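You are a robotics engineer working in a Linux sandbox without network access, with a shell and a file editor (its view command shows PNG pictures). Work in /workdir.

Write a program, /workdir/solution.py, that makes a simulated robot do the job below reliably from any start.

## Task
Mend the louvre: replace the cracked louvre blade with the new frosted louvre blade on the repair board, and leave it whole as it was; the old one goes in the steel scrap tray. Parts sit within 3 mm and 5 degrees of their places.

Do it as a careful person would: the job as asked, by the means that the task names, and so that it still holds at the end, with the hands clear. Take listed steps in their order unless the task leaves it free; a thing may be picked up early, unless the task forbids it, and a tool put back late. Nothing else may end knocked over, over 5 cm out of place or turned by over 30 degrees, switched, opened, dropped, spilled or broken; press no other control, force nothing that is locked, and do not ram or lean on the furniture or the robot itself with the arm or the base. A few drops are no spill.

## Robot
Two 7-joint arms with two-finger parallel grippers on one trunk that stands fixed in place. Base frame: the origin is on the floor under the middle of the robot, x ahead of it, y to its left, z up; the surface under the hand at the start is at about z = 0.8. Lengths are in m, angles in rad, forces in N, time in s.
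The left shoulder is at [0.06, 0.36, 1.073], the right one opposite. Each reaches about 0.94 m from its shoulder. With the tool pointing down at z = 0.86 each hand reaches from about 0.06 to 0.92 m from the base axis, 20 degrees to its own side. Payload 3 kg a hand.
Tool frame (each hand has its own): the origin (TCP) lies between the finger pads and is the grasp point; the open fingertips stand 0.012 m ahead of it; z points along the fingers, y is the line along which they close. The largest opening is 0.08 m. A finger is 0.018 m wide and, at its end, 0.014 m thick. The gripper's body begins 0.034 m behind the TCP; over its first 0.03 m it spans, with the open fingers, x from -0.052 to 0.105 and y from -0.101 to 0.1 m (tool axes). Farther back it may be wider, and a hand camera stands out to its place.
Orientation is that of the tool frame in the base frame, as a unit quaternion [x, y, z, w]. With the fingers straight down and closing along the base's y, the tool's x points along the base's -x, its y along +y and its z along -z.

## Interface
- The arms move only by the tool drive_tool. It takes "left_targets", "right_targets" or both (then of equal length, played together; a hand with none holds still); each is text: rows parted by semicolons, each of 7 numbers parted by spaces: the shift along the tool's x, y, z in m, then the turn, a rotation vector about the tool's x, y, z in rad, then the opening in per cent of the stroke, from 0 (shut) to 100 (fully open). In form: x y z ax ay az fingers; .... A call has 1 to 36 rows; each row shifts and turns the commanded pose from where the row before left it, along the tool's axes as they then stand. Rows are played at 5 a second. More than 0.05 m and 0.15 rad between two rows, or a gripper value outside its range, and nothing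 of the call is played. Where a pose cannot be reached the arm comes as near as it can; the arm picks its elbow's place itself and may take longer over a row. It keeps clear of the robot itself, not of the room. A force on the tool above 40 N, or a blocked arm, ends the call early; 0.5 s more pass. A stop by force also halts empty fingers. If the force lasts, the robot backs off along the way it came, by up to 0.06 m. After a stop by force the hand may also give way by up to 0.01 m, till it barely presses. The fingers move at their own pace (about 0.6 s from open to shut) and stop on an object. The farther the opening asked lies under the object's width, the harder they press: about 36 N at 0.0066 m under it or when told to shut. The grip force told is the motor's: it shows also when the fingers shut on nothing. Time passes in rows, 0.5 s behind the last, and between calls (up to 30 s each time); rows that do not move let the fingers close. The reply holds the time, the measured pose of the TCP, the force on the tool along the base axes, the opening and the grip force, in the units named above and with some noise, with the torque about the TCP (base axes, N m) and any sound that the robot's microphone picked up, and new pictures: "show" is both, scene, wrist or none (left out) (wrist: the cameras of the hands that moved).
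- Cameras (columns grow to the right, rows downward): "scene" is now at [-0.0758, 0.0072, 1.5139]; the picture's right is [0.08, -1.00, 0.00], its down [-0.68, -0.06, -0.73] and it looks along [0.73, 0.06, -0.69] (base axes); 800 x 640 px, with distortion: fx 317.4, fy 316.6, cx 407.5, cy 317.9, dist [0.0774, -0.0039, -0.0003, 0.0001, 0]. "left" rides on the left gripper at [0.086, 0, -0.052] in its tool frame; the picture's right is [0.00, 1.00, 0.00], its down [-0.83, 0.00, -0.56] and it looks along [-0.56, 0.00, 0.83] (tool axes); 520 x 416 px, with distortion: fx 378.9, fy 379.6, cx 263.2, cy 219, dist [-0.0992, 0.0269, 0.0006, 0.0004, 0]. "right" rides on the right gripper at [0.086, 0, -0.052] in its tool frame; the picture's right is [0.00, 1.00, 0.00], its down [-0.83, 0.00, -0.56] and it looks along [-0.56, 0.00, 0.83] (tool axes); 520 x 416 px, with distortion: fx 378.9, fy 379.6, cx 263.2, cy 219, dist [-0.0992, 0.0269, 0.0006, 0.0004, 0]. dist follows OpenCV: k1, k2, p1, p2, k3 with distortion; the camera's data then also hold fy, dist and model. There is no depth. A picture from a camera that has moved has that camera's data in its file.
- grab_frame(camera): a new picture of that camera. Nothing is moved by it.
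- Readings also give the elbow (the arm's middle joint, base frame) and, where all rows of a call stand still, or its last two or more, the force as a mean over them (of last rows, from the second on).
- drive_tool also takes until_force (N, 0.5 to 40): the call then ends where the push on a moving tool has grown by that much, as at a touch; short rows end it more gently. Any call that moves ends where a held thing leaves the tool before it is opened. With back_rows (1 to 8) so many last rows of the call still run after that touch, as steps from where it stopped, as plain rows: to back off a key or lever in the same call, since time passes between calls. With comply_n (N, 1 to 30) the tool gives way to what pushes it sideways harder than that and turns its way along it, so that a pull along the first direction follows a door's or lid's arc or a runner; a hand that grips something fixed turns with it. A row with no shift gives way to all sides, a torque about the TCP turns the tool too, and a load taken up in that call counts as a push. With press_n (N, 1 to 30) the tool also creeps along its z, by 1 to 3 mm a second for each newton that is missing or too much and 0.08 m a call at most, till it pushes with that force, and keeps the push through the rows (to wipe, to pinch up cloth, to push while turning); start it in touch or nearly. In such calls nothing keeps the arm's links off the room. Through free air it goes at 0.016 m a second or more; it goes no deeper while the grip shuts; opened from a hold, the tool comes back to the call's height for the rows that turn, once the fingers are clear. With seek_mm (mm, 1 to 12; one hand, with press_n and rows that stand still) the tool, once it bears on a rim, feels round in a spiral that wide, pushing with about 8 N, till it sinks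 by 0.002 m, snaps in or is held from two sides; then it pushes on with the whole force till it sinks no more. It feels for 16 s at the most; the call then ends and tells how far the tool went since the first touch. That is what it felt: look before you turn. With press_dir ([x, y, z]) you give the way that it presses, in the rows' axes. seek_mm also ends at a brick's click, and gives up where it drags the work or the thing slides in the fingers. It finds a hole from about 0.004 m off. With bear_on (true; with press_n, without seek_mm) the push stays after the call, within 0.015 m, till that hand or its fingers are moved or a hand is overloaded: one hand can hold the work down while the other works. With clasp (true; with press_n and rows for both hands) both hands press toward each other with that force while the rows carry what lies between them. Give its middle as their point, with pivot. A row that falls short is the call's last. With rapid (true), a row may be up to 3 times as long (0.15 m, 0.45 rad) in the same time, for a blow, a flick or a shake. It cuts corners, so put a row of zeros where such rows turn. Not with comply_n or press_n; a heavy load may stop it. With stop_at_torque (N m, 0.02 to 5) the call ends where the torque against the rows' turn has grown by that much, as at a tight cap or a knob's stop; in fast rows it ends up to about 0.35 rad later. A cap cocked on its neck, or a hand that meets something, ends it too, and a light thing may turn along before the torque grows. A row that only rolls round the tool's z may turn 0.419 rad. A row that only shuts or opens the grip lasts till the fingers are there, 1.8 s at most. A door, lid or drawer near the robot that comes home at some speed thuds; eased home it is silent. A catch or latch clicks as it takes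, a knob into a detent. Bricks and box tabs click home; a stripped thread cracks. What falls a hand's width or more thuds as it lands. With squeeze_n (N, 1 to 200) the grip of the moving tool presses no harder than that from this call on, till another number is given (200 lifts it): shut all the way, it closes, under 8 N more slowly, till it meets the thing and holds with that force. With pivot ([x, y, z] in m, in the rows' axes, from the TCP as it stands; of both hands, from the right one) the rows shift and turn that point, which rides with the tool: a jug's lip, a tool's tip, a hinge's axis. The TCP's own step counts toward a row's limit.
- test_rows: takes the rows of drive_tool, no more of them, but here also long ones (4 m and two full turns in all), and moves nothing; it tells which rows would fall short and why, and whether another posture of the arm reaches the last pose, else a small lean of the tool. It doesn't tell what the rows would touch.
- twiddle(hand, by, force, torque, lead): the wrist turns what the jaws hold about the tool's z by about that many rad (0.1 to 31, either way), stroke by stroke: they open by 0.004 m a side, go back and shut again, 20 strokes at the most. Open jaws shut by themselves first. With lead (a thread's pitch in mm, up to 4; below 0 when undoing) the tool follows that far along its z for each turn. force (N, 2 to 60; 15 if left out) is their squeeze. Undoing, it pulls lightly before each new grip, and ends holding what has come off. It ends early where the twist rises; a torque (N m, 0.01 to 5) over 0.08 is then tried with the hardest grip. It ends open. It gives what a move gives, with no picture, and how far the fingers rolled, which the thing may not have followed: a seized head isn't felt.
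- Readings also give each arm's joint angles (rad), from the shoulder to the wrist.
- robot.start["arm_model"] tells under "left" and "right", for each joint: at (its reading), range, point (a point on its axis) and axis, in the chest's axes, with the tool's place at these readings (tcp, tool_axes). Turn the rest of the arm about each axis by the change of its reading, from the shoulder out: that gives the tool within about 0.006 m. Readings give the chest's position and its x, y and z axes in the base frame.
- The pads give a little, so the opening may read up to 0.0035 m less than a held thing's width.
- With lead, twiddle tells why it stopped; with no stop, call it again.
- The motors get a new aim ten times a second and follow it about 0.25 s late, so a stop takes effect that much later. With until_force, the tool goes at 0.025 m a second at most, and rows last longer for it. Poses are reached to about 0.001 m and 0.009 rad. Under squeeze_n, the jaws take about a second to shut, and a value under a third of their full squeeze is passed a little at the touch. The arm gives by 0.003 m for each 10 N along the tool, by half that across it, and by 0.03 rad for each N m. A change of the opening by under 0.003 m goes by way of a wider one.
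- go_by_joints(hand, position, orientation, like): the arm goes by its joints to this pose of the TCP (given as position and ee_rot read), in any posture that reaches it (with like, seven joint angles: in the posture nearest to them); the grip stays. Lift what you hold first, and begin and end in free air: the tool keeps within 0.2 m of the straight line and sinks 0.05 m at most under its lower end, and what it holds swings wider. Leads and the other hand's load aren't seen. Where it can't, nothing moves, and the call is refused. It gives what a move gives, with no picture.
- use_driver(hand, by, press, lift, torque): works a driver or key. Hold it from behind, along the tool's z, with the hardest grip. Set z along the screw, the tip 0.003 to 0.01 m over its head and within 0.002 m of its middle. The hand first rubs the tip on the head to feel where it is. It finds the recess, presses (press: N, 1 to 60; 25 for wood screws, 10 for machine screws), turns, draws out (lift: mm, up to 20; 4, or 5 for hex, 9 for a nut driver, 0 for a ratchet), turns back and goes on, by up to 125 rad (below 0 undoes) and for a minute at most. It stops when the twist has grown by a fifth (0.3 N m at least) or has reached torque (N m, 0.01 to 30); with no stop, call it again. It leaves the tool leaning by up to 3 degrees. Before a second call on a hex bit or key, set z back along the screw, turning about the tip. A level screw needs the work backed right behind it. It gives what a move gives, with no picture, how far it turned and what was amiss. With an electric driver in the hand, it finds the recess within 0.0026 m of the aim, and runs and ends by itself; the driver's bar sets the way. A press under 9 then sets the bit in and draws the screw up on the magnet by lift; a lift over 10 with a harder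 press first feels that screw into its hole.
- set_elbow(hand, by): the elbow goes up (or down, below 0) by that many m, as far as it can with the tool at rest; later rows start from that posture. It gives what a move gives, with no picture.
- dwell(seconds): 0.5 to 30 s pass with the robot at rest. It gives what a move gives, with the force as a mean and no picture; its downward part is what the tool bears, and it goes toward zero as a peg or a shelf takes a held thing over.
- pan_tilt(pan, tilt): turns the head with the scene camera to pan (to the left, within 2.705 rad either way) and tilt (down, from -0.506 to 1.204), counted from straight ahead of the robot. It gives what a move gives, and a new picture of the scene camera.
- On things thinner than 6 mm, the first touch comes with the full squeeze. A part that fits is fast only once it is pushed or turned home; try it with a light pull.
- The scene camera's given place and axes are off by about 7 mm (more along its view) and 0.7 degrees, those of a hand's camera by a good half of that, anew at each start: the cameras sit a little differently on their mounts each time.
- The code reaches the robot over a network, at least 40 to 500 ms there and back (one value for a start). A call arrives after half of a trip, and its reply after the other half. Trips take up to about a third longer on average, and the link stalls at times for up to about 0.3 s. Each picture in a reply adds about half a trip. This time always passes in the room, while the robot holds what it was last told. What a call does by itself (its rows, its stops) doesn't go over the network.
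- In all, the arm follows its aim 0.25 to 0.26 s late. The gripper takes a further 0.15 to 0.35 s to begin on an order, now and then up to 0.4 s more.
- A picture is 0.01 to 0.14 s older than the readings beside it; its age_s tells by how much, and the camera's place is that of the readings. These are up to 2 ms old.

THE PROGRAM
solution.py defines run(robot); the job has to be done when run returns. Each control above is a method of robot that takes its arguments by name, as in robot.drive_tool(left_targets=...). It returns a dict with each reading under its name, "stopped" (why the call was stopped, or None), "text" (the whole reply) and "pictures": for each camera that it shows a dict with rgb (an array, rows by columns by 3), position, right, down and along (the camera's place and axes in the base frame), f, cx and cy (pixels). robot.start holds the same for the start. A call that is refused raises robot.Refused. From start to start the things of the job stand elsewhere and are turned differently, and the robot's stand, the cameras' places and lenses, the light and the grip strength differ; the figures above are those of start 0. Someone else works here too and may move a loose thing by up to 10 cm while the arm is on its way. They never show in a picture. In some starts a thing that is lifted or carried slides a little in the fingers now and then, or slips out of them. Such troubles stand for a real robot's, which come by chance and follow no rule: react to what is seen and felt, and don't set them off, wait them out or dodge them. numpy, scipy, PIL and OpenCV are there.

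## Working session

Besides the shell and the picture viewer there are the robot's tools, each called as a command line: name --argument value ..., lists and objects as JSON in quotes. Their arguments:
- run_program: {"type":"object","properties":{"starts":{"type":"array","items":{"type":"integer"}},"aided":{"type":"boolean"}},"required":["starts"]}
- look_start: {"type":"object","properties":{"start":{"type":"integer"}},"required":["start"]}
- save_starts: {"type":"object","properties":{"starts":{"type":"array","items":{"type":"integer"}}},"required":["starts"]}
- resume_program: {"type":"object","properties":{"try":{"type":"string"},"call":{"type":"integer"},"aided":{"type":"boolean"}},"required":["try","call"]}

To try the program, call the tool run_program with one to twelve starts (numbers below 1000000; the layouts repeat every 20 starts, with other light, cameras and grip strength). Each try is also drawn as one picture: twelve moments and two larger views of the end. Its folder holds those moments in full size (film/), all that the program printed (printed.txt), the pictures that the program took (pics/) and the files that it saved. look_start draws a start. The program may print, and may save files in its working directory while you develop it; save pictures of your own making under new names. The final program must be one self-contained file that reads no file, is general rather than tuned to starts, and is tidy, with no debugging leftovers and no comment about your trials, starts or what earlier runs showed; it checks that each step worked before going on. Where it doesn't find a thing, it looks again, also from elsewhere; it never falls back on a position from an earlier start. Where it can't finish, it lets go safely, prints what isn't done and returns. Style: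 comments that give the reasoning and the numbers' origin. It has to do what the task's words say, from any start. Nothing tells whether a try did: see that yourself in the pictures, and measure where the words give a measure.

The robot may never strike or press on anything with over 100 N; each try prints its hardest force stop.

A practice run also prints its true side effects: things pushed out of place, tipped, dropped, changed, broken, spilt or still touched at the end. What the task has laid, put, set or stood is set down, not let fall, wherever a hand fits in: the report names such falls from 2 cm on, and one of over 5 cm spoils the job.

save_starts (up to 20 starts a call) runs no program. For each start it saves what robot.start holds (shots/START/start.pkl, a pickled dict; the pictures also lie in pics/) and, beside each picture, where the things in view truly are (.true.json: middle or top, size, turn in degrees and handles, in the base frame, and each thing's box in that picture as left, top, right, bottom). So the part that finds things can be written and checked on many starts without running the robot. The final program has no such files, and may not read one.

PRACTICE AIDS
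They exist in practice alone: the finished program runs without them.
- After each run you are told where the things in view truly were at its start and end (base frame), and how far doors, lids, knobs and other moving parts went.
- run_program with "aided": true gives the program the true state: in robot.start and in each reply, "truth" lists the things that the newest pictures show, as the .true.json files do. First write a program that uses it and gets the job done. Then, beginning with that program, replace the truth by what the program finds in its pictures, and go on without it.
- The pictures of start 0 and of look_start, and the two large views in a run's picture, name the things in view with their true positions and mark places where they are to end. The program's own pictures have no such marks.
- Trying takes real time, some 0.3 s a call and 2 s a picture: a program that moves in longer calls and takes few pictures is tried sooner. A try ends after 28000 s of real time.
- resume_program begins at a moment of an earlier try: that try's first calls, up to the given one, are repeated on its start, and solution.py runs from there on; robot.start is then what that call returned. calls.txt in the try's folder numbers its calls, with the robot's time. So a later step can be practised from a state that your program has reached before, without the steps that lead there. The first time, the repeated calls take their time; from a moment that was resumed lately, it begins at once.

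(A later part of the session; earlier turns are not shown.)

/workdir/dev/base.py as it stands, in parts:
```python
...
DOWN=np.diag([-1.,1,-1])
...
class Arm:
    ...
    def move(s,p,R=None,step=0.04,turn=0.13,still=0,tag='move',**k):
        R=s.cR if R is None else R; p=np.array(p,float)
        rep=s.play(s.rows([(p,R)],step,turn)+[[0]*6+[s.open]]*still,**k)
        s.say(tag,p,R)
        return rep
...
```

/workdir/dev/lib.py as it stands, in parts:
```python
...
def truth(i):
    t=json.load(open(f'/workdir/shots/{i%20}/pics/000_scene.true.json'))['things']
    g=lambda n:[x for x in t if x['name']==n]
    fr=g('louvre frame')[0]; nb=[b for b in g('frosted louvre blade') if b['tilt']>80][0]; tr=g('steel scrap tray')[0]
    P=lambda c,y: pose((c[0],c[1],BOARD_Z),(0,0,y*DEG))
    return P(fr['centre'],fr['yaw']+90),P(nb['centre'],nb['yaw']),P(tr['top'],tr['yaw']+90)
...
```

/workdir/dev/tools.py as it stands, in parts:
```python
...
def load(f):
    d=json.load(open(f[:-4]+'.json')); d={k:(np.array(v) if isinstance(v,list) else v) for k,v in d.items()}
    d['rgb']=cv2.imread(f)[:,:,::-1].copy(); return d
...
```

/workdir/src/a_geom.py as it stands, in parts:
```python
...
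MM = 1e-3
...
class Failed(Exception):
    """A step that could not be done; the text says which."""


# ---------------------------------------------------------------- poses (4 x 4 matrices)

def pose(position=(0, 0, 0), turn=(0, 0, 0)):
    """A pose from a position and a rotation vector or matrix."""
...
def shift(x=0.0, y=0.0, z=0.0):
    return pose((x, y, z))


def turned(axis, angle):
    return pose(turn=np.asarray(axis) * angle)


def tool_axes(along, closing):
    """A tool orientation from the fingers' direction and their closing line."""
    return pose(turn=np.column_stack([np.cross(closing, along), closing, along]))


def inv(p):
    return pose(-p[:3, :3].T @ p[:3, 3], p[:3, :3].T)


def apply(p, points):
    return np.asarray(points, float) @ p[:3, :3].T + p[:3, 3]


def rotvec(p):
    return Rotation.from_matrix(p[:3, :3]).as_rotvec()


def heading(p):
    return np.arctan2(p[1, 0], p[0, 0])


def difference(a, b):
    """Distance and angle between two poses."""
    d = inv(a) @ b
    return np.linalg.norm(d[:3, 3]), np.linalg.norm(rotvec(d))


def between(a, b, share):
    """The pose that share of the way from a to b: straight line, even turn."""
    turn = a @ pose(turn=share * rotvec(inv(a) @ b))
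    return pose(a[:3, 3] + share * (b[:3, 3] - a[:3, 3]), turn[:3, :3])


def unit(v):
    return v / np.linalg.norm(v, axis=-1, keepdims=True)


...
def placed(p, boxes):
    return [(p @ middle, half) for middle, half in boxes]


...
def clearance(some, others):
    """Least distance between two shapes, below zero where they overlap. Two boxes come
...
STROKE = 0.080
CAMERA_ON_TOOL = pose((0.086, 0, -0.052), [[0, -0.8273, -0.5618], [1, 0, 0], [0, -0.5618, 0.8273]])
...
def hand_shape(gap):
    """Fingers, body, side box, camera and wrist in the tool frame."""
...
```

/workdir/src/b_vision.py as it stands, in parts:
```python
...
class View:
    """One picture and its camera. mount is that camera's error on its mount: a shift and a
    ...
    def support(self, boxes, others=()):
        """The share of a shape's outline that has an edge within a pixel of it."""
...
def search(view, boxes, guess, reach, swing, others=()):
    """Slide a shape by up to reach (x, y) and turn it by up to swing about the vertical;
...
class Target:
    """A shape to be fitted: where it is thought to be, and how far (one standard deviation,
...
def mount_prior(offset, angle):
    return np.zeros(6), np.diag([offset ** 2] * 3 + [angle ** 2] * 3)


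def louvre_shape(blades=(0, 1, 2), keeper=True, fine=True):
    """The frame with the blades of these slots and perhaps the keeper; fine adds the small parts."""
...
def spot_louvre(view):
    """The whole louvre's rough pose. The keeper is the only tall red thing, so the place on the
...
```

View /workdir/v/m.png

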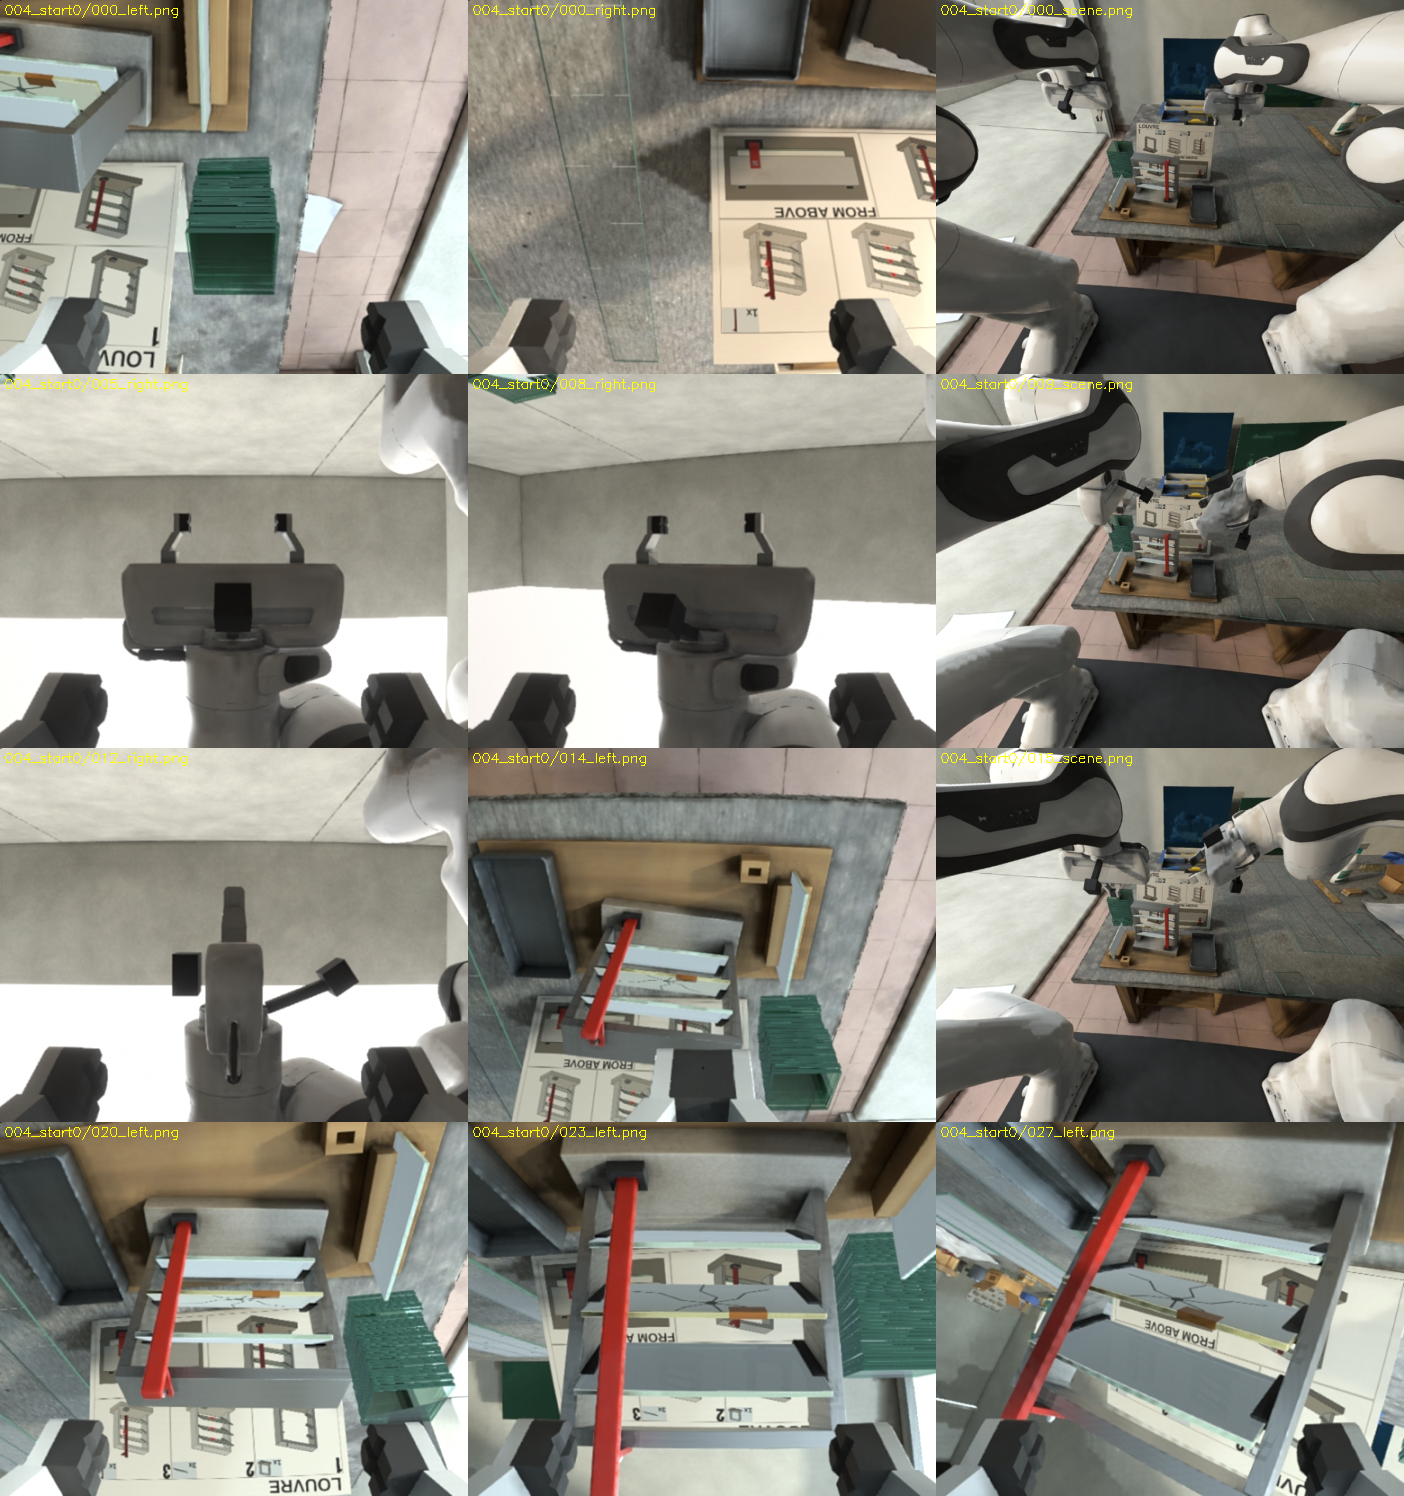

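```bash
cd /workdir/dev; cat > t5.py <<'E'
from lib import *
ds=(-.10,-.09,-.08,-.07,-.06,-.05,-.04,-.02,0,.02,.04,.05,.06,.07,.08,.09)
print(ds)
for ph in (0,15):
  print('pitch',ph)
  for i in range(20):
    fr,rk,tr=truth(i)
    lou=placed(fr,louvre_shape((0,2),False,False))
    out=[]
    for d in ds:
        g=rk@shift(d,0,0.084)@turned(EY,-ph*DEG)@DOWN
        out.append(min(clearance(placed(shift(z=h)@g,hand_shape(0.025)),lou) for h in (0,0.024))*1e3)
    print('%2d'%i,np.round(out))
E
python3 t5.py
```

```text
(-0.1, -0.09, -0.08, -0.07, -0.06, -0.05, -0.04, -0.02, 0, 0.02, 0.04, 0.05, 0.06, 0.07, 0.08, 0.09)
pitch 0
 0 [ 84.  76.  69.  61.  51.  41.  31.  11.  -6. -12. -10.  -4.  -5.  -9. -12. -12.]
 1 [ 45.  36.  28.  20.  13.   3.  -3.  -6.  -5. -16.  -6.  -1.   8.  18.  28.  37.]
 2 [ 23.  19.  11.   5.  -1. -11. -16. -20. -20. -20. -10.   0.   6.   6.   8.  16.]
 3 [52. 44. 38. 29. 22. 17. 15. 13. 11. 11. 11. 11. 15. 23. 32. 42.]
 4 [ 77.  68.  60.  52.  46.  36.  26.   7. -10. -18. -14. -12. -10.  -8. -15. -14.]
 5 [ 41.  35.  29.  21.  12.   2.  -8. -19. -20. -20. -21. -14.  -4.   6.  16.  19.]
 6 [84. 75. 66. 56. 47. 38. 29. 10.  6. -1. -1. -1.  3.  7. 11. 14.]
 7 [ 23.  13.   3.  -6.  -8.  -9. -19.  -5.  -6. -11.   4.  14.  24.  34.  44.  53.]
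 8 [ 45.  35.  26.  17.  11.   6.  -4.  -6.  -5. -11. -11.  -3.   6.  16.  26.  36.]
 9 [ 45.  35.  25.  16.   6.  -2. -10. -18. -14.  -9. -14. -13.  -3.   7.  17.  27.]
10 [ 33.  23.  13.   4.  -5. -13. -14. -15.  -9. -14.  -8.   2.  12.  22.  32.  42.]
11 [ 43.  34.  24.  14.   4.  -6. -14. -20. -16. -16. -14.  -5.   5.  15.  25.  28.]
12 [ 47.  39.  33.  26.  17.   7.  -2. -15. -21. -20. -17. -17. -15.  -5.   5.  15.]
13 [61. 51. 42. 32. 23. 13.  5. -1. -5. -4.  0.  3.  6.  8. 12. 19.]
14 [ 21.  11.   2.  -2.  -5.  -6.  -5. -10. -12.  -0.  18.  27.  36.  45.  55.  64.]
15 [ 13.   5.  -4.  -6.  -5.  -6.  -5. -13.  -9.   7.  26.  36.  46.  54.  61.  69.]
16 [93. 83. 73. 64. 54. 45. 36. 21.  8.  5.  5.  5.  6.  7.  7.  8.]
17 [ 29.  24.  14.   5.  -4. -12. -15. -20. -21. -19. -14.  -4.   6.  16.  26.  28.]
18 [ 59.  50.  41.  34.  27.  17.   8.  -8. -16. -21. -20. -16. -14. -20. -10.  -0.]
19 [ 46.  36.  26.  16.   6.  -4.  -7. -21. -11. -12. -15.  -6.   3.  13.  23.  32.]
pitch 15
 0 [103.  96.  88.  79.  70.  62.  52.  33.  14.  -4. -18. -18. -13.  -5.  -7. -12.]
 1 [ 62.  52.  42.  32.  22.  12.   2.  -6.  -6.  -6. -16. -16. -10.  -4.   4.  14.]
 2 [ 41.  33.  26.  22.  16.   8.   2. -15. -20. -20. -21. -21. -13.  -5.   4.   6.]
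 3 [66. 57. 47. 38. 29. 21. 17. 14. 12. 11. 11. 11. 11. 11. 11. 17.]
 4 [ 96.  88.  80.  73.  66.  57.  47.  29.  10.  -6. -18. -21. -15. -12. -10. -15.]
 5 [ 60.  52.  44.  38.  34.  24.  15.  -4. -18. -21. -21. -20. -21. -16.  -8.  -0.]
 6 [100.  91.  83.  75.  67.  58.  49.  31.  13.  -1.  -1.  -1.  -1.  -1.   1.   5.]
 7 [ 44.  35.  25.  16.   6.  -3.  -8. -20.  -7. -11. -11. -10.  -2.   8.  18.  28.]
 8 [ 65.  56.  46.  36.  26.  16.   6.  -6.  -6.  -6. -14. -14. -13.  -6.   1.  11.]
 9 [ 65.  56.  46.  37.  28.  18.   9.  -7. -17. -14.  -9. -14. -14. -14.  -7.   1.]
10 [ 54.  44.  35.  25.  16.   7.  -2. -14. -17.  -9. -15. -15. -11.  -3.   6.  16.]
11 [ 59.  52.  46.  36.  26.  17.   7. -12. -21. -16. -17. -21. -16.  -8.  -0.  10.]
12 [ 67.  60.  53.  45.  38.  29.  19.   0. -14. -21. -21. -19. -17. -21. -18.  -9.]
13 [79. 71. 62. 53. 44. 34. 25.  7. -5. -5. -5. -4. -2.  1.  4.  7.]
14 [ 30.  20.  10.   2.  -2.  -6.  -6.  -5. -17. -14.  -2.   7.  17.  26.  35.  38.]
15 [ 24.  14.   4.  -4.  -6.  -6.  -6.  -6. -17. -12.   2.  12.  22.  32.  39.  41.]
16 [109. 100.  91.  82.  73.  65.  56.  37.  17.   5.   5.   5.   5.   5.   5.   6.]
17 [ 51.  43.  35.  27.  17.   8.  -1. -14. -21. -21. -19. -21. -17.  -8.  -1.   9.]
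18 [ 78.  70.  62.  55.  47.  38.  29.  10.  -6. -15. -21. -21. -19. -17. -18. -21.]
19 [ 65.  57.  47.  38.  28.  18.   8.  -9. -21. -11. -15. -21. -16.  -9.  -1.   9.]
```

```bash
cd /workdir; sed -i 's/^RACK_SEAT = .*/RACK_SEAT = shift(z=48 * MM) @ tool_axes(EY, -EX)/' src/a_geom.py
cat > src/c_hand.py <<'E'


# ---------------------------------------------------------------- moving

class Hand:
    """One arm. aim is where its tool was last told to be, pose where it was last read.
    What it holds is load (a shape), at the pose grip in the tool frame."""

    def __init__(self, robot, side):
        self.robot, self.side = robot, side
        self.read(robot.start)
        self.aim, self.opening = self.pose, min(self.gap, STROKE)
        self.load, self.grip, self.width = [], np.eye(4), 0.0

    def read(self, reply):
        turn = Rotation.from_quat(reply[self.side + "_ee_rot"]).as_matrix()
        self.pose = pose(reply[self.side + "_position"], turn)
        self.gap = reply[self.side + "_finger_gap"]

    @property
    def shape(self):
        return placed(self.pose, hand_shape(self.gap))

    @property
    def held(self):
        """The load's pose in the base frame."""
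        return self.pose @ self.grip

    def play(self, steps, **options):
        """Drive through (pose, opening) pairs, one row each; returns why it was stopped, if so."""
        for first in range(0, len(steps), 36):
            rows = []
            for goal, opening in steps[first:first + 36]:
                step = inv(self.aim) @ goal
                rows.append(" ".join(f"{n:.6f}" for n in (*step[:3, 3], *rotvec(step), 100 * opening / STROKE)))
                self.aim, self.opening = goal, opening
            reply = self.robot.drive_tool(**{self.side + "_targets": "; ".join(rows)}, **options)
            self.read(reply)
            if reply["stopped"]:
                self.aim = self.pose
                return reply["stopped"]
        return None

    def steps(self, way, step, turn=0.13):
        """Rows of at most step (m) and turn (rad) through the poses of way."""
        out = []
        for start, goal in zip([self.aim, *way], way):
            distance, angle = difference(start, goal)
            count = int(max(1, np.ceil(distance / step), np.ceil(angle / turn)))
            out += [(between(start, goal, (k + 1) / count), self.opening) for k in range(count)]
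        return out

    def go(self, *way, step=0.035, opening=None):
        """Move through free air and come to rest."""
        if opening is not None:
            self.opening = opening
        stopped = self.play(self.steps([*way, way[-1]], step))
        self.check_load()
        distance, angle = difference(self.pose, way[-1])
        if stopped or distance > 0.01 or angle > 0.05:
            self.aim = self.pose
            raise Failed(f"the {self.side} hand did not get where it was sent ({stopped or 'out of reach'})")

    def settle(self):
        """Take out what the tool is off its aim, about 1 mm after a long move. Turns of less
        than 0.005 rad are left, as the joints stick at first and would then overshoot."""
        goal, self.aim = self.aim, self.pose
        if difference(self.pose, goal)[1] < 0.005:
            self.aim = pose(self.pose[:3, 3], goal[:3, :3])
        self.go(goal)

    def feel(self, *way, force=3.0):
        """Creep along way; True if a touch ended it. The louvre only slides at 5 N or more."""
        stopped = self.play(self.steps(way, 3 * MM, 0.03), until_force=force)
        self.check_load()
        return stopped is not None

    def fingers(self, opening, squeeze=200):
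        """Open or shut on the spot; four rows and the call's end outlast the fingers' travel."""
        self.play([(self.aim, opening)] * 4, squeeze_n=squeeze)

    def take(self, shape, place, width):
        """Note what the shut fingers hold; False if the gap is not that thing's width."""
        if abs(self.gap - width) > 3 * MM:
            return False
        self.load, self.grip, self.width = shape, inv(self.pose) @ place, width
        return True

    def let_go(self, opening):
        self.load = []
        self.fingers(opening)

    def check_load(self):
        if self.load and self.gap < self.width - 3 * MM:
            self.load = []
            raise Slipped(f"a part slipped out of the {self.side} hand")


def looking(eye, target, down):
    """The tool pose from which its camera looks from eye at target, with down low in the picture."""
    along = unit(np.subtract(target, eye))
    right = unit(np.cross(down, along))
    return pose(eye, np.column_stack([right, np.cross(along, right), along])) @ inv(CAMERA_ON_TOOL)
E
python3 - <<'E'
import re
p='/workdir/src/a_geom.py'; s=open(p).read()
s=s.replace('''    """A step that could not be done; the text says which."""
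''','''    """A step that could not be done; the text says which."""


class Slipped(Failed):
    """A part has left the fingers."""
''')
open(p,'w').write(s)
E
python3 - <<'E'
import pickle,numpy as np
for i in range(20):
    s=pickle.load(open(f'/workdir/shots/{i}/start.pkl','rb'))
    print(i,s['left_position'],s['right_position'],s['left_ee_rot'],s['right_ee_rot'],s['head pan, tilt'])
print(s.keys()); print({k:v for k,v in s['pictures']['left'].items() if k!='rgb'})
E
cat runs/005_start0/calls.txt | head -5; ls runs/005_start0; tail -30 runs/006_start0/printed.txt | cut -c1-200
```

```text
0 [0.5537, 0.3699, 1.2268] [0.6216, -0.1488, 1.2009] [0.0, 1.0, 0.0, 0.0] [0.0, 1.0, 0.0, 0.0] [0.08, 0.756]
1 [0.5337, 0.0978, 1.257] [0.5, -0.3165, 1.2326] [0.0, 1.0, 0.0, 0.0] [0.0, 1.0, 0.0, 0.0] [-0.15, 0.815]
2 [0.5769, 0.372, 1.1541] [0.5926, -0.2033, 1.2292] [0.0, 1.0, 0.0, 0.0] [0.0, 1.0, 0.0, 0.0] [0.026, 0.972]
3 [0.6355, 0.2644, 1.1925] [0.5762, -0.235, 1.1485] [0.0, 1.0, 0.0, 0.0] [0.0, 1.0, 0.0, 0.0] [-0.161, 0.981]
4 [0.604, 0.1175, 1.2555] [0.601, -0.2919, 1.2484] [0.0, 1.0, 0.0, 0.0] [0.0, 1.0, 0.0, 0.0] [-0.223, 0.888]
5 [0.5867, 0.1619, 1.1893] [0.5482, -0.2039, 1.1673] [0.0, 1.0, 0.0, 0.0] [0.0, 1.0, 0.0, 0.0] [-0.058, 0.859]
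6 [0.4731, 0.1072, 1.2101] [0.568, -0.3083, 1.2399] [0.0, 1.0, 0.0, 0.0] [0.0, 1.0, 0.0, 0.0] [-0.168, 0.775]
7 [0.555, 0.3283, 1.2238] [0.4987, -0.1921, 1.1846] [0.0, 1.0, 0.0, 0.0] [0.0, 1.0, 0.0, 0.0] [-0.103, 0.885]
8 [0.5877, 0.228, 1.1792] [0.496, -0.1814, 1.1838] [0.0, 1.0, 0.0, 0.0] [0.0, 1.0, 0.0, 0.0] [-0.103, 0.754]
9 [0.6259, 0.1803, 1.159] [0.5425, -0.3395, 1.1492] [0.0, 1.0, 0.0, 0.0] [0.0, 1.0, 0.0, 0.0] [-0.084, 0.824]
10 [0.5199, 0.131, 1.2251] [0.4758, -0.2275, 1.2045] [0.0, 1.0, 0.0, 0.0] [0.0, 1.0, 0.0, 0.0] [-0.04, 0.913]
11 [0.6063, 0.2799, 1.1551] [0.5679, -0.2731, 1.1559] [0.0, 1.0, 0.0, 0.0] [0.0, 1.0, 0.0, 0.0] [0.058, 0.737]
12 [0.5363, 0.2104, 1.2223] [0.558, -0.2699, 1.2155] [0.0, 1.0, 0.0, 0.0] [0.0, 1.0, 0.0, 0.0] [0.037, 0.785]
13 [0.5809, 0.0714, 1.2179] [0.4696, -0.4672, 1.2404] [0.0, 1.0, 0.0, 0.0] [0.0, 1.0, 0.0, 0.0] [-0.126, 0.866]
14 [0.6346, 0.266, 1.1822] [0.5028, -0.2316, 1.2061] [0.0, 1.0, 0.0, 0.0] [0.0, 1.0, 0.0, 0.0] [-0.026, 0.784]
15 [0.3935, 0.3405, 1.1751] [0.5553, -0.0711, 1.2534] [0.0, 1.0, 0.0, 0.0] [0.0, 1.0, 0.0, 0.0] [0.134, 0.915]
16 [0.4986, 0.2052, 1.1615] [0.5271, -0.3165, 1.2055] [0.0, 1.0, 0.0, 0.0] [0.0, 1.0, 0.0, 0.0] [-0.108, 0.794]
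17 [0.4849, 0.4511, 1.1525] [0.5699, -0.0414, 1.1633] [0.0, 1.0, 0.0, 0.0] [0.0, 1.0, 0.0, 0.0] [0.161, 0.747]
18 [0.5029, 0.1725, 1.2547] [0.5588, -0.3755, 1.2227] [0.0, 1.0, 0.0, 0.0] [0.0, 1.0, 0.0, 0.0] [-0.07, 0.878]
19 [0.5333, 0.247, 1.1942] [0.4676, -0.13, 1.2508] [0.0, 1.0, 0.0, 0.0] [0.0, 1.0, 0.0, 0.0] [-0.01, 0.754]
dict_keys(['stopped', 'text', 'clock', 'left_position', 'left_ee_rot', 'left_contact_force', 'left_ft_torque', 'left_finger_gap', 'left_gripper_force', 'left_joint angles', 'left_elbow', 'right_position', 'right_ee_rot', 'right_contact_force', 'right_ft_torque', 'right_finger_gap', 'right_gripper_force', 'right_joint angles', 'right_elbow', 'chest position', 'chest axes', 'head pan, tilt', 'pictures', 'arm_model'])
{'position': array([0.4448, 0.2462, 1.2433]), 'right': array([-1.4e-03,  1.0e+00, -3.0e-04]), 'down': array([0.8274, 0.0013, 0.5615]), 'along': array([ 5.615e-01,  5.000e-04, -8.274e-01]), 'f': 378.9, 'cx': 263.2, 'cy': 219.0, 'fy': 379.6, 'dist': array([-0.0992,  0.0269,  0.0006,  0.0004,  0.    ]), 'model': 'radial', 'age_s': 0.099}
1 2.9 s drive_tool
2 5.7 s drive_tool
3 7.0 s drive_tool
4 8.4 s drive_tool
5 8.7 s grab_frame
calls.txt
film
film.png
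pics
printed.txt
solution.py
right move err [0.3 0.3 0.6] [-1.5  1.7  5.4] F [-0.6 -0.4 -2.8] T [-0.06  0.01 -0.01] gap 0.0048 36.3 q [0.288, 0.269, 0.171, 2.306, 1.101, 0.562, -0.497] None t 76.2 []
right move err [ 0.6 -0.8  5.9] [ 0.4 -0.2  4.8] F [-1.2 -0.6 -0.4] T [ 0.1  -0.15  0.  ] gap 0.0048 35.7 q [0.284, 0.284, 0.173, 2.302, 1.115, 0.553, -0.518] stopped in row 6 (right hand): the force 
touch [ 0.00061562 -0.00083388 -0.00007471]
right move err [-0.5 -0.1  0.1] [ 0.4  0.3 -3.4] F [-0.3 -0.2 -0.4] T [-0.02  0.02  0.01] gap 0.0127 0.1 q [0.281, 0.276, 0.175, 2.311, 1.124, 0.552, -0.518] None t 79.5 []
right move err [-0.4 -0.5 -0.1] [-0.5  6.4 -3.6] F [ 0.8 -0.4  0.3] T [ 0.02  0.01 -0.01] gap 0.021 0.6 q [0.286, 0.283, 0.166, 2.311, 1.094, 0.546, -0.496] None t 80.9 []
[{'name': 'cracked louvre blade', 'centre': [0.532, -0.067, 0.841], 'size': [0.18, 0.08, 0.005], 'yaw': 179.0, 'tilt': 139, 'foot_top_z': [0.813, 0.869]}]
right move err [ 0.4 -0.2 -0.2] [-3.5  4.2 -4.2] F [-0.6  0.1 -0.9] T [-0.08 -0.03 -0.02] gap 0.0289 0.1 q [0.302, 0.29, 0.157, 2.311, 1.052, 0.52, -0.457] None t 83.2 []
right move err [-0.7 -0.6 -0.3] [ 0.3  0.8 -1. ] F [-0.6 -0.9 -1.8] T [-0.03  0.01  0.04] gap 0.0304 0.5 q [0.312, 0.3, 0.15, 2.318, 1.023, 0.496, -0.442] None t 85.2 []
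[{'name': 'cracked louvre blade', 'centre': [0.531, -0.071, 0.833], 'size': [0.18, 0.08, 0.005], 'yaw': 179.0, 'tilt': 153, 'foot_top_z': [0.813, 0.853]}]
right move err [-0.2 -0.2 -0.4] [-6.   3.4 -4.4] F [-0.1 -1.1  0.1] T [-0.03 -0.02  0.  ] gap 0.0304 0.2 q [0.332, 0.314, 0.134, 2.316, 0.969, 0.475, -0.393] None t 87.2 []
right move err [-0.3  0.5  0.3] [-3.1  4.4 -2.1] F [-0.4  0.1  0.2] T [-0.01  0.    0.  ] gap 0.0304 0.1 q [0.36, 0.328, 0.112, 2.316, 0.897, 0.45, -0.326] None t 88.8 []
[{'name': 'cracked louvre blade', 'centre': [0.531, -0.074, 0.815], 'size': [0.18, 0.08, 0.005], 'yaw': 179.0, 'tilt': 180, 'foot_top_z': [0.813, 0.818]}]
right move err [-0.2  0.   0. ] [-3.1  4.4 -2.1] F [0.1 0.2 0.2] T [ 0.03  0.02 -0.01] gap 0.0304 0.1 q [0.354, 0.276, 0.094, 2.339, 0.86, 0.485, -0.3] None t 91.4 []
right move err [ 2.  -0.7 -1. ] [-5.   4.8 -4. ] F [ 1.  -0.1 -0.6] T [0.02 0.01 0.03] gap 0.0304 0.1 q [0.36, 0.021, 0.045, 2.334, 0.628, 0.707, -0.042] None t 92.8 []
[{'name': 'cracked louvre blade', 'centre': [0.531, -0.074, 0.815], 'size': [0.18, 0.08, 0.005], 'yaw': 179.0, 'tilt': 180, 'foot_top_z': [0.813, 0.818]}]
right move err [ 0.2  1.1 -1.8] [-4. -2.  0.] F [-0.4 -0.1 -1.1] T [-0.04 -0.02  0.01] gap 0.08 0.0 q [0.447, -0.494, 0.347, 2.335, 0.166, 1.279, 0.707] None t 95.3 []
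[-0.08134422  0.          1.03815004]
right move err [ 0.2 -0.4 -2.4] [-3.9  3.  -2.8] F [ 0.1 -0.3  0.8] T [ 0.03  0.04 -0.03] gap 0.08 0.1 q [0.483, 0.361, 0.503, 1.773, -0.609, 0.962, 1.412] None t 98.3 []
[-0.0408215  -0.05981379  1.00976487]
right move err [-3.1  2.2 -0.6] [-3.9  3.2  6.4] F [-4.9  1.5  1.3] T [ 0.04 -0.08  0.21] gap 0.08 0.1 q [0.438, 0.339, 0.45, 1.85, -0.623, 0.974, 1.403] None t 100.5 []
[-0.0408215   0.05981379  1.00976487]
right move err [-0.9 -0.2 -2. ] [-3.   3.4 -6.2] F [-4.5 -0.8 -0.2] T [-0.01 -0.01 -0.18] gap 0.08 0.0 q [0.536, 0.578, 0.463, 1.55, -0.658, 0.88, 1.346] None t 102.8 []
[-0.07770285  0.00468513  0.98945837]
right move err [ 0.5  1.  -1.2] [-1.5  1.5  0.1] F [ 0.6 -0.9  0.1] T [0.01 0.02 0.02] gap 0.08 0.1 q [1.447, 0.435, -0.696, 2.173, -0.513, -0.244, 1.321] None t 106.7 []
[-0.11973765  0.          1.04307818]
right move err [ 0.3  1.6 -0.5] [-8.1  2.   2.6] F [-1.5 -0.1  0. ] T [ 0.03  0.03 -0.03] gap 0.08 0.1 q [1.602, 0.309, -0.654, 1.895, -0.333, 0.815, 1.323] None t 109.5 []
[-0.06924083 -0.06        0.99018022]
right move err [-2.   2.   1.8] [ -2.9 -15.3   4. ] F [-7.4  1.8  3.2] T [-0.22 -0.52 -0.01] gap 0.08 0.1 q [1.218, 0.384, -0.483, 1.798, 0.269, 1.07, 0.749] None t 112.2 []
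[-0.05074428 -0.06        1.13422815]
right move err [0.9 1.9 2.4] [-6.6  3.7 -1.6] F [-0.1 -0.3 -0.7] T [ 0.01  0.03 -0.06] gap 0.08 0.0 q [1.386, 0.157, -0.569, 1.805, -0.276, 1.002, 1.087] None t 114.8 []
```

```bash
cd /workdir; cat > src/d_job.py <<'E'


# ---------------------------------------------------------------- the job

KEEPER_WIDTH = 0.016
BLADE_THICKNESS = 0.005
# Spreads of a part held in the fingers: it may have slid or turned between the pads, but the pads
# keep its middle plane. For the keeper that plane's normal is y, for a blade z.
HELD_KEEPER = (4 * MM, 1 * MM, 4 * MM, 0.015, 0.06, 0.015)
HELD_BLADE = (4 * MM, 4 * MM, 1 * MM, 0.02, 0.02, 0.06)


def at_blade(hand, depth, flatter=0.0):
    """The tool in a blade's frame: fingers across its front edge, the TCP depth inside that edge.
    Each hand turns its camera to its own side, which its wrist reaches with the elbow up."""
    closing = EZ if hand.side == "left" else -EZ
    return shift(x=depth - BLADE_HALF_WIDTH) @ turned(EY, -flatter) @ tool_axes(EX, closing)


class Job:
    def __init__(self, robot):
        self.robot = robot
        self.left, self.right = Hand(robot, "left"), Hand(robot, "right")
        # The mounts' errors are those given for this robot's cameras.
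        self.mounts = {"scene": mount_prior(7 * MM, 0.7 * DEG),
                       "left": mount_prior(4 * MM, 0.4 * DEG), "right": mount_prior(4 * MM, 0.4 * DEG)}
        self.louvre = self.rack = self.tray = self.slot = None
        self.blades, self.keeper_in = {0, 1, 2}, True

    # ------------------------------------------------------------ looking

    @property
    def louvre_boxes(self):
        return louvre_shape(self.blades, self.keeper_in)

    @property
    def seat(self):
        return self.louvre @ SEATS[self.slot]

    def look(self, hand):
        other = self.left if hand is self.right else self.right
        picture = self.robot.grab_frame(camera=hand.side)["pictures"][hand.side]
        return View(hand.side, picture, self.mounts[hand.side][0], hand.shape[:4] + other.shape)

    def loads(self, but=None):
        return [b for hand in (self.left, self.right) if hand is not but for b in placed(hand.held, hand.load)]

    def locate(self, view, boxes, guess, name, others=(), reach=(0.12, 0.12), swing=30 * DEG):
        """A standing thing's pose: fitted from where it was, else sought all round that place."""
        others = list(others) + self.loads()
        for start in range(3):
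            if start == 1:
                guess = search(view, boxes, guess, (0.025, 0.025), 6 * DEG, others)
            if start == 2:
                guess = search(view, boxes, guess, reach, swing, others)
            target = Target(boxes, guess, STANDING)
            fit([view], [target], self.mounts, others=others)
            if view.support(target.shape, others) > 0.45:
                return target.pose
        raise Failed(f"the {name} was not seen")

    def see_louvre(self, hand):
        view = self.look(hand)
        self.louvre = self.locate(view, self.louvre_boxes, self.louvre, "louvre")
        return view

    def rest(self, hand):
        side = 1 if hand is self.left else -1
        hand.go(pose((0.40, self.louvre[1, 3] + 0.33 * side, 1.2)) @ DOWN)

    def overview(self, hand, aside):
        eye, target = (-0.20, aside, 0.37), (0, aside / 2, 0.11)
        hand.go(self.louvre @ looking(eye, target, EX), opening=STROKE)
        return self.see_louvre(hand)

    def survey(self):
        scene = View("scene", self.robot.start["pictures"]["scene"], self.mounts["scene"][0])
        self.louvre = spot_louvre(scene)
        self.rack = search(scene, RACK + RACK_BLOCK + placed(RACK_SEAT, BLADE),
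                           pose(self.louvre[:3, 3] + (0, 0.2, 0)), (0.12, 0.10), 15 * DEG)
        self.rest(self.left)
        views = []
        for hand, side in ((self.right, -1), (self.left, 1)):
            views.append(self.overview(hand, 0.06 * side))
            hand.go(self.louvre @ shift(y=0.03 * side) @ SEATS[1] @ at_blade(hand, -0.11))
            views.append(self.see_louvre(hand))
            if hand is self.right:
                hand.go(self.louvre @ shift(-0.13, -0.05, 0.32) @ DOWN, pose(self.louvre[:3, 3] + (-0.06, -0.25, 0.32)) @ DOWN)
                self.tray = self.locate(self.look(hand), TRAY, pose(self.louvre[:3, 3] + (0, -0.25, 0)), "tray",
                                        placed(self.louvre, self.louvre_boxes))
        louvre = Target(self.louvre_boxes, self.louvre, STANDING)
        self.mounts = fit(views, [louvre], self.mounts)
        self.louvre = louvre.pose
        self.slot = 1

    # ------------------------------------------------------------ steps

    def lift_keeper(self):
        hand = self.left
        top = KEEPER_SEAT @ shift(z=0.221) @ DOWN
        hand.go(self.louvre @ shift(-0.08, 0.05, 0.06) @ top, self.louvre @ shift(z=0.05) @ top, opening=0.04)
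        self.see_louvre(hand)
        hand.go(self.louvre @ shift(z=0.038) @ top)
        hand.settle()
        if hand.feel(self.louvre @ top):
            raise Failed("the hand met something above the keeper")
        hand.fingers(0)
        if not hand.take(KEEPER, self.louvre @ KEEPER_SEAT, KEEPER_WIDTH):
            raise Failed("the keeper was missed")
        self.keeper_in = False
        hand.go(shift(z=0.026) @ hand.aim, step=0.006)
        hand.go(self.louvre @ shift(-0.07, 0, 0.04) @ top, self.louvre @ shift(-0.09, 0.25, 0.05) @ top, step=0.025)

    def pull_old_blade(self):
        hand = self.right
        flatter = 9 * DEG
        hand.go(self.louvre @ shift(-0.13, -0.05, 0.32) @ DOWN, self.seat @ at_blade(hand, -0.09, flatter),
                self.seat @ at_blade(hand, -0.04, flatter), opening=0.02)
        self.see_louvre(hand)
        hand.go(self.seat @ at_blade(hand, -0.02, flatter))
        hand.settle()
        hand.feel(self.seat @ at_blade(hand, 0.002, flatter))
        hand.fingers(0, squeeze=10)
        hand.go(self.seat @ shift(x=-0.018) @ at_blade(hand, 0.002), step=0.002)
        hand.fingers(0)
        if not hand.take(BLADE, self.seat @ shift(x=-0.018), BLADE_THICKNESS):
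            raise Failed("the cracked blade was missed")
        self.blades.remove(self.slot)
        hand.go(self.seat @ shift(x=-0.09) @ at_blade(hand, 0.002), step=0.006)

    def scrap_old_blade(self):
        hand = self.right

        def lean(angle):
            return tool_axes((0, np.cos(angle), -np.sin(angle)), (0, np.sin(angle), np.cos(angle)))

        hand.go(self.louvre @ shift(-0.03, 0, 0.02) @ inv(self.louvre) @ hand.aim,
                self.tray @ shift(-0.10, -0.02, 0.24) @ lean(75 * DEG), step=0.025)
        self.tray = self.locate(self.look(hand), TRAY, self.tray, "tray", placed(self.louvre, self.louvre_boxes))
        foot = self.tray @ shift(0, TRAY_HALF_WIDTH - 0.0055, TRAY_FLOOR + 0.0015)
        touch = foot @ lean(55 * DEG) @ shift(z=-0.078)
        hand.go(shift(z=0.07) @ touch, shift(z=0.008) @ touch, step=0.02)
        hand.feel(shift(z=-0.006) @ touch)
        hand.load = []
        steps = []
        for share in np.linspace(0, 1, 16):
            tilt, gap = (52 - 36 * share) * DEG, min(0.03, 0.011 + 0.045 * share)
            edge = shift(0, -0.08 * np.cos(tilt), 0.08 * np.sin(tilt))
            steps.append((foot @ edge @ lean((55 + 10 * share) * DEG) @ shift(y=gap / 2 - 0.002), gap))
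        hand.play(steps[:1] * 2 + steps)
        hand.go(hand.aim @ shift(z=-0.02), step=0.005)
        hand.go(shift(z=0.12) @ hand.aim, self.tray @ shift(-0.10, -0.02, 0.24) @ DOWN)
        self.look(hand)

    def keeper_grasp(self):
        """The right tool in the keeper's frame."""
        return shift(-0.003, 0, 0.077) @ turned(EY, -60 * DEG) @ DOWN

    def measure(self, views, holder, spread):
        """Fit the louvre and what holder holds to the views."""
        louvre = Target(self.louvre_boxes, self.louvre, STANDING)
        part = Target(holder.load, holder.held, spread)
        fit(views, [louvre, part], self.mounts, (12, 8, 6, 4, 2.5, 1.5, 1.5), self.loads(but=holder))
        self.louvre, holder.grip = louvre.pose, inv(holder.pose) @ part.pose

    def pass_keeper(self):
        left, right = self.left, self.right
        place = self.louvre @ shift(-0.05, 0, 0.035) @ KEEPER_SEAT
        left.go(self.louvre @ shift(-0.08, 0.05, 0.05) @ KEEPER_SEAT @ inv(left.grip), place @ inv(left.grip), step=0.025)
        near = place @ self.keeper_grasp() @ shift(z=-0.04)
        right.go(self.louvre @ shift(0, -0.10, 0.03) @ inv(self.louvre) @ near, near, opening=0.04)
        self.measure([self.look(right), self.look(left)], left, HELD_KEEPER)
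        right.go(left.held @ self.keeper_grasp() @ shift(z=-0.015))
        right.settle()
        right.go(left.held @ self.keeper_grasp(), step=0.006)
        right.fingers(0)
        if not right.take(KEEPER, left.held, KEEPER_WIDTH):
            raise Failed("the right hand missed the keeper")
        left.let_go(0.04)
        left.go(shift(z=0.05) @ left.aim)
        right.go(self.louvre @ shift(-0.06, -0.12, 0.06) @ KEEPER_SEAT @ inv(right.grip), step=0.025)

    def take_new_blade(self):
        hand = self.left
        louvre = placed(self.louvre, self.louvre_boxes)
        hand.go(self.rack @ shift(-0.08, 0.05, 0.33) @ DOWN,
                self.rack @ looking((-0.17, 0.07, 0.26), (0, 0, 0.04), EX), opening=STROKE)
        view = self.look(hand)
        self.rack = self.locate(view, RACK + RACK_BLOCK + placed(RACK_SEAT, BLADE), self.rack, "rack", louvre)
        blade = Target(BLADE, self.rack @ RACK_SEAT, (0.3 * MM, 20 * MM, 1 * MM, 0.015, 0.05, 0.002))
        rack = Target(RACK + RACK_BLOCK, self.rack, STANDING)
        fit([view], [rack, blade], self.mounts, others=louvre)
        self.rack = rack.pose
        top = apply(inv(self.rack) @ blade.pose, (-BLADE_HALF_WIDTH, 0, 0))
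        middle = top[0]

        def grasp(x, up=0.0):
            return self.rack @ shift(x, top[1], top[2] - 0.004 + up) @ DOWN

        def room(x):
            return min(clearance(placed(grasp(x, up), hand_shape(0.025)), louvre) for up in (0, 0.025))

        places = sorted(np.arange(-0.08, 0.051, 0.005), key=lambda x: max(-x, 1.6 * x))
        place = next(x for x in places if room(x) > 0.008)
        slid = float(np.clip(place, -0.055, 0.025))
        aside = self.rack @ shift(y=0.05) @ inv(self.rack)
        hand.go(aside @ grasp(place, 0.06), aside @ grasp(place, 0.025), grasp(place, 0.025), opening=0.025, step=0.025)
        hand.settle()
        hand.feel(grasp(place))
        if abs(slid - middle) > 0.015:
            hand.fingers(0)
            hand.go(grasp(place, 0.002), grasp(place + slid - middle, 0.002), grasp(place + slid - middle), step=0.008)
            hand.fingers(0.025)
            hand.go(grasp(place), step=0.015)
            middle = slid
        hand.fingers(0)
        if not hand.take(BLADE, grasp(middle) @ inv(at_blade(hand, 0.004)), BLADE_THICKNESS):
            raise Failed("the new blade was missed")
        hand.go(grasp(place, 0.026), step=0.008)
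        hand.go(aside @ grasp(place, 0.04), aside @ grasp(-0.14, 0.10), step=0.02)

    def insert_new_blade(self):
        hand = self.left

        def holding(out, high=0.0):
            return self.seat @ shift(-out, 0, high) @ inv(hand.grip)

        hand.go(self.louvre @ shift(-0.02, 0.06, 0.02) @ inv(self.louvre) @ holding(0.11), holding(0.11), holding(0.085, 1.5 * MM), step=0.025)
        self.right.go(self.louvre @ pose((-0.12, -0.12, 0.06), (0, 0, 35 * DEG)) @ KEEPER_SEAT @ inv(self.right.grip), step=0.025)
        for _ in range(2):
            self.measure([self.look(self.right), self.look(hand)], hand, HELD_BLADE)
            hand.go(holding(0.075, 1.5 * MM), step=0.005)
            hand.settle()
        depth = inv(hand.grip)[0, 3] + BLADE_HALF_WIDTH
        if hand.feel(holding(0.056, 1.5 * MM), holding(0.052, 0.6 * MM), holding(0.013 + depth, 0.6 * MM), force=4):
            raise Failed("the new blade would not go in")
        self.look(self.right)
        hand.let_go(0.02)
        hand.go(self.seat @ at_blade(hand, -0.04, 9 * DEG), step=0.008)
        self.look(self.right)
        hand.fingers(0)
        hand.feel(self.seat @ at_blade(hand, 0.002 - FINGERTIP, 9 * DEG), force=2.5)
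        hand.go(self.seat @ at_blade(hand, -0.09, 9 * DEG), step=0.02)
        self.blades.add(self.slot)
        self.see_louvre(hand)

    def replace_keeper(self):
        hand = self.right

        def holding(out, high):
            return self.louvre @ shift(-out, 0, high) @ KEEPER_SEAT @ inv(hand.grip)

        self.left.go(self.louvre @ shift(-0.13, 0.12, 0.30) @ DOWN, opening=STROKE)
        self.left.go(self.louvre @ looking((-0.15, 0.12, 0.36), (-0.03, -0.05, 0.19), (0.5, -0.5, 1)))
        hand.go(holding(0.05, 0.025), holding(0.02, 0.02), step=0.02)
        for out in (0.0, 0.0):
            self.measure([self.look(hand), self.look(self.left)], hand, HELD_KEEPER)
            hand.go(holding(out, 0.016), step=0.005)
            hand.settle()
        hand.feel(holding(0, -0.002))
        self.measure([self.look(hand), self.look(self.left)], hand, HELD_KEEPER)
        if (inv(self.louvre @ KEEPER_SEAT) @ hand.held)[2, 3] > 0.003:
            raise Failed("the keeper would not go in")
        hand.let_go(0.04)
        self.keeper_in = True
        hand.go(hand.aim @ shift(z=-0.05), step=0.015)
        self.see_louvre(hand)
        self.see_louvre(self.left)
        self.rest(self.left)
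        hand.go(shift(0, -0.1, 0.1) @ hand.aim)
        self.rest(hand)
E
cat > src/z_run.py <<'E'


def run(robot):
    job = Job(robot)
    try:
        job.survey()
        job.lift_keeper()
        job.pull_old_blade()
        job.scrap_old_blade()
        job.pass_keeper()
        job.take_new_blade()
        job.insert_new_blade()
        job.replace_keeper()
    except Failed as why:
        print("Not done:", why)
E
cat > dev/debug.py <<'E'


# ======== development hooks
import pickle, sys, time, traceback
np.set_printoptions(suppress=True, precision=2, linewidth=220)
def _six(p): return np.r_[p[:3, 3] * 1e3, rotvec(p) * 1e3].round(1)
def _where():
    f = sys._getframe(2); names = []
    while f:
        if isinstance(f.f_locals.get('self'), Job): names.append(f'{f.f_code.co_name}:{f.f_lineno}')
        f = f.f_back
    return names[-1] if names else ''
class _Spy:
    def __init__(s, r): s.r = r; s.start = r.start; s.Refused = r.Refused; s.n = 0; s.log = [s.strip(r.start)]; s.seen = {}; s.note(r.start); s.last = r.start
    def strip(s, rep): return {k: ({c: {a: b for a, b in p.items() if a != 'rgb'} for c, p in v.items()} if k == 'pictures' else v) for k, v in rep.items()}
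    def note(s, rep):
        for t in rep.get('truth') or []:
            nm = t['name']
            if nm in ('louvre frame', 'steel scrap tray', 'repair board'):
                v = np.array(list(t.get('centre', t.get('top')))[:2] + [t['yaw'] / 1000]) * 1e3
                if nm not in s.seen or np.abs(v - s.seen[nm]).max() > 1.5: print('   TRUTH', nm, v); s.seen[nm] = v
    def __getattr__(s, k):
        fn = getattr(s.r, k)
        def call(**a):
            rep = fn(**a); s.n += 1; s.last = rep; s.log.append(s.strip(rep)); s.note(rep)
            snd = [l for l in rep['text'].split('\n') if any(w in l for w in ('sound', 'hear', 'microphone', 'short', 'reach'))]
            if snd: print('   SAID', s.n, snd)
            return rep
        return call
_play = Hand.play
def _play2(self, steps, **o):
    r = _play(self, steps, **o); rep = self.robot.last; s = self.side
    print(f"#{self.robot.n} t{rep['clock']} {_where()} {s[0]} rows {len(steps)} at {self.pose[:3,3]*1e3} err {_six(inv(steps[-1][0]) @ self.pose)} F {rep[s+'_contact_force']} gap {self.gap} q {np.round(rep[s+'_joint angles'],1)}", (r or '')[:110])
    return r
Hand.play = _play2
_fit = fit
def fit(views, targets, mounts, *a, **k):
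    t0 = time.time(); r = _fit(views, targets, mounts, *a, **k)
    oth = list(k.get('others', a[1] if len(a) > 1 else ()))
    for t in targets:
        rest = [b for u in targets if u is not t for b in u.shape] + oth
        print('   fit', _where(), [v.camera[0] + str(getattr(v, 'n', '')) for v in views], len(t.boxes), 'at', t.pose[:3, 3] * 1e3, round(heading(t.pose) / DEG, 2), 'moved', _six(inv(t.guess) @ t.pose), 'sup', [round(v.support(t.shape, rest), 2) for v in views], '%.1fs' % (time.time() - t0))
    if len(views) > 2: print('   mounts', {c: (m[0] * 1e3, np.sqrt(np.diag(m[1])) * 1e3) for c, m in r.items() if c != 'scene'})
    _FITS.append(([(getattr(v, 'n', 0), v.camera, v.mount, v.in_the_way) for v in views], [(t.boxes, t.guess, t.spread, t.pose) for t in targets], oth))
    return r
_FITS = []
_vinit = View.__init__
def _vinit2(self, *a, **k): _vinit(self, *a, **k); self.n = _SPY[0].n if _SPY else 0
View.__init__ = _vinit2
_SPY = []
_run = run
def run(robot):
    spy = _Spy(robot); _SPY[:] = [spy]
    try: _run(spy)
    except Exception: traceback.print_exc(file=sys.stdout)
    pickle.dump((spy.log, _FITS), open('log.pkl', 'wb'))
E
cat > dev/build.sh <<'E'
#!/bin/bash
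cd /workdir; if [ "$1" = final ]; then cat src/[a-z]_*.py > solution.py; else cat src/[a-z]_*.py dev/debug.py > solution.py; fi; python3 -m py_compile solution.py && wc -l solution.py
E
chmod +x dev/build.sh; dev/build.sh
```

```text
864 solution.py
```

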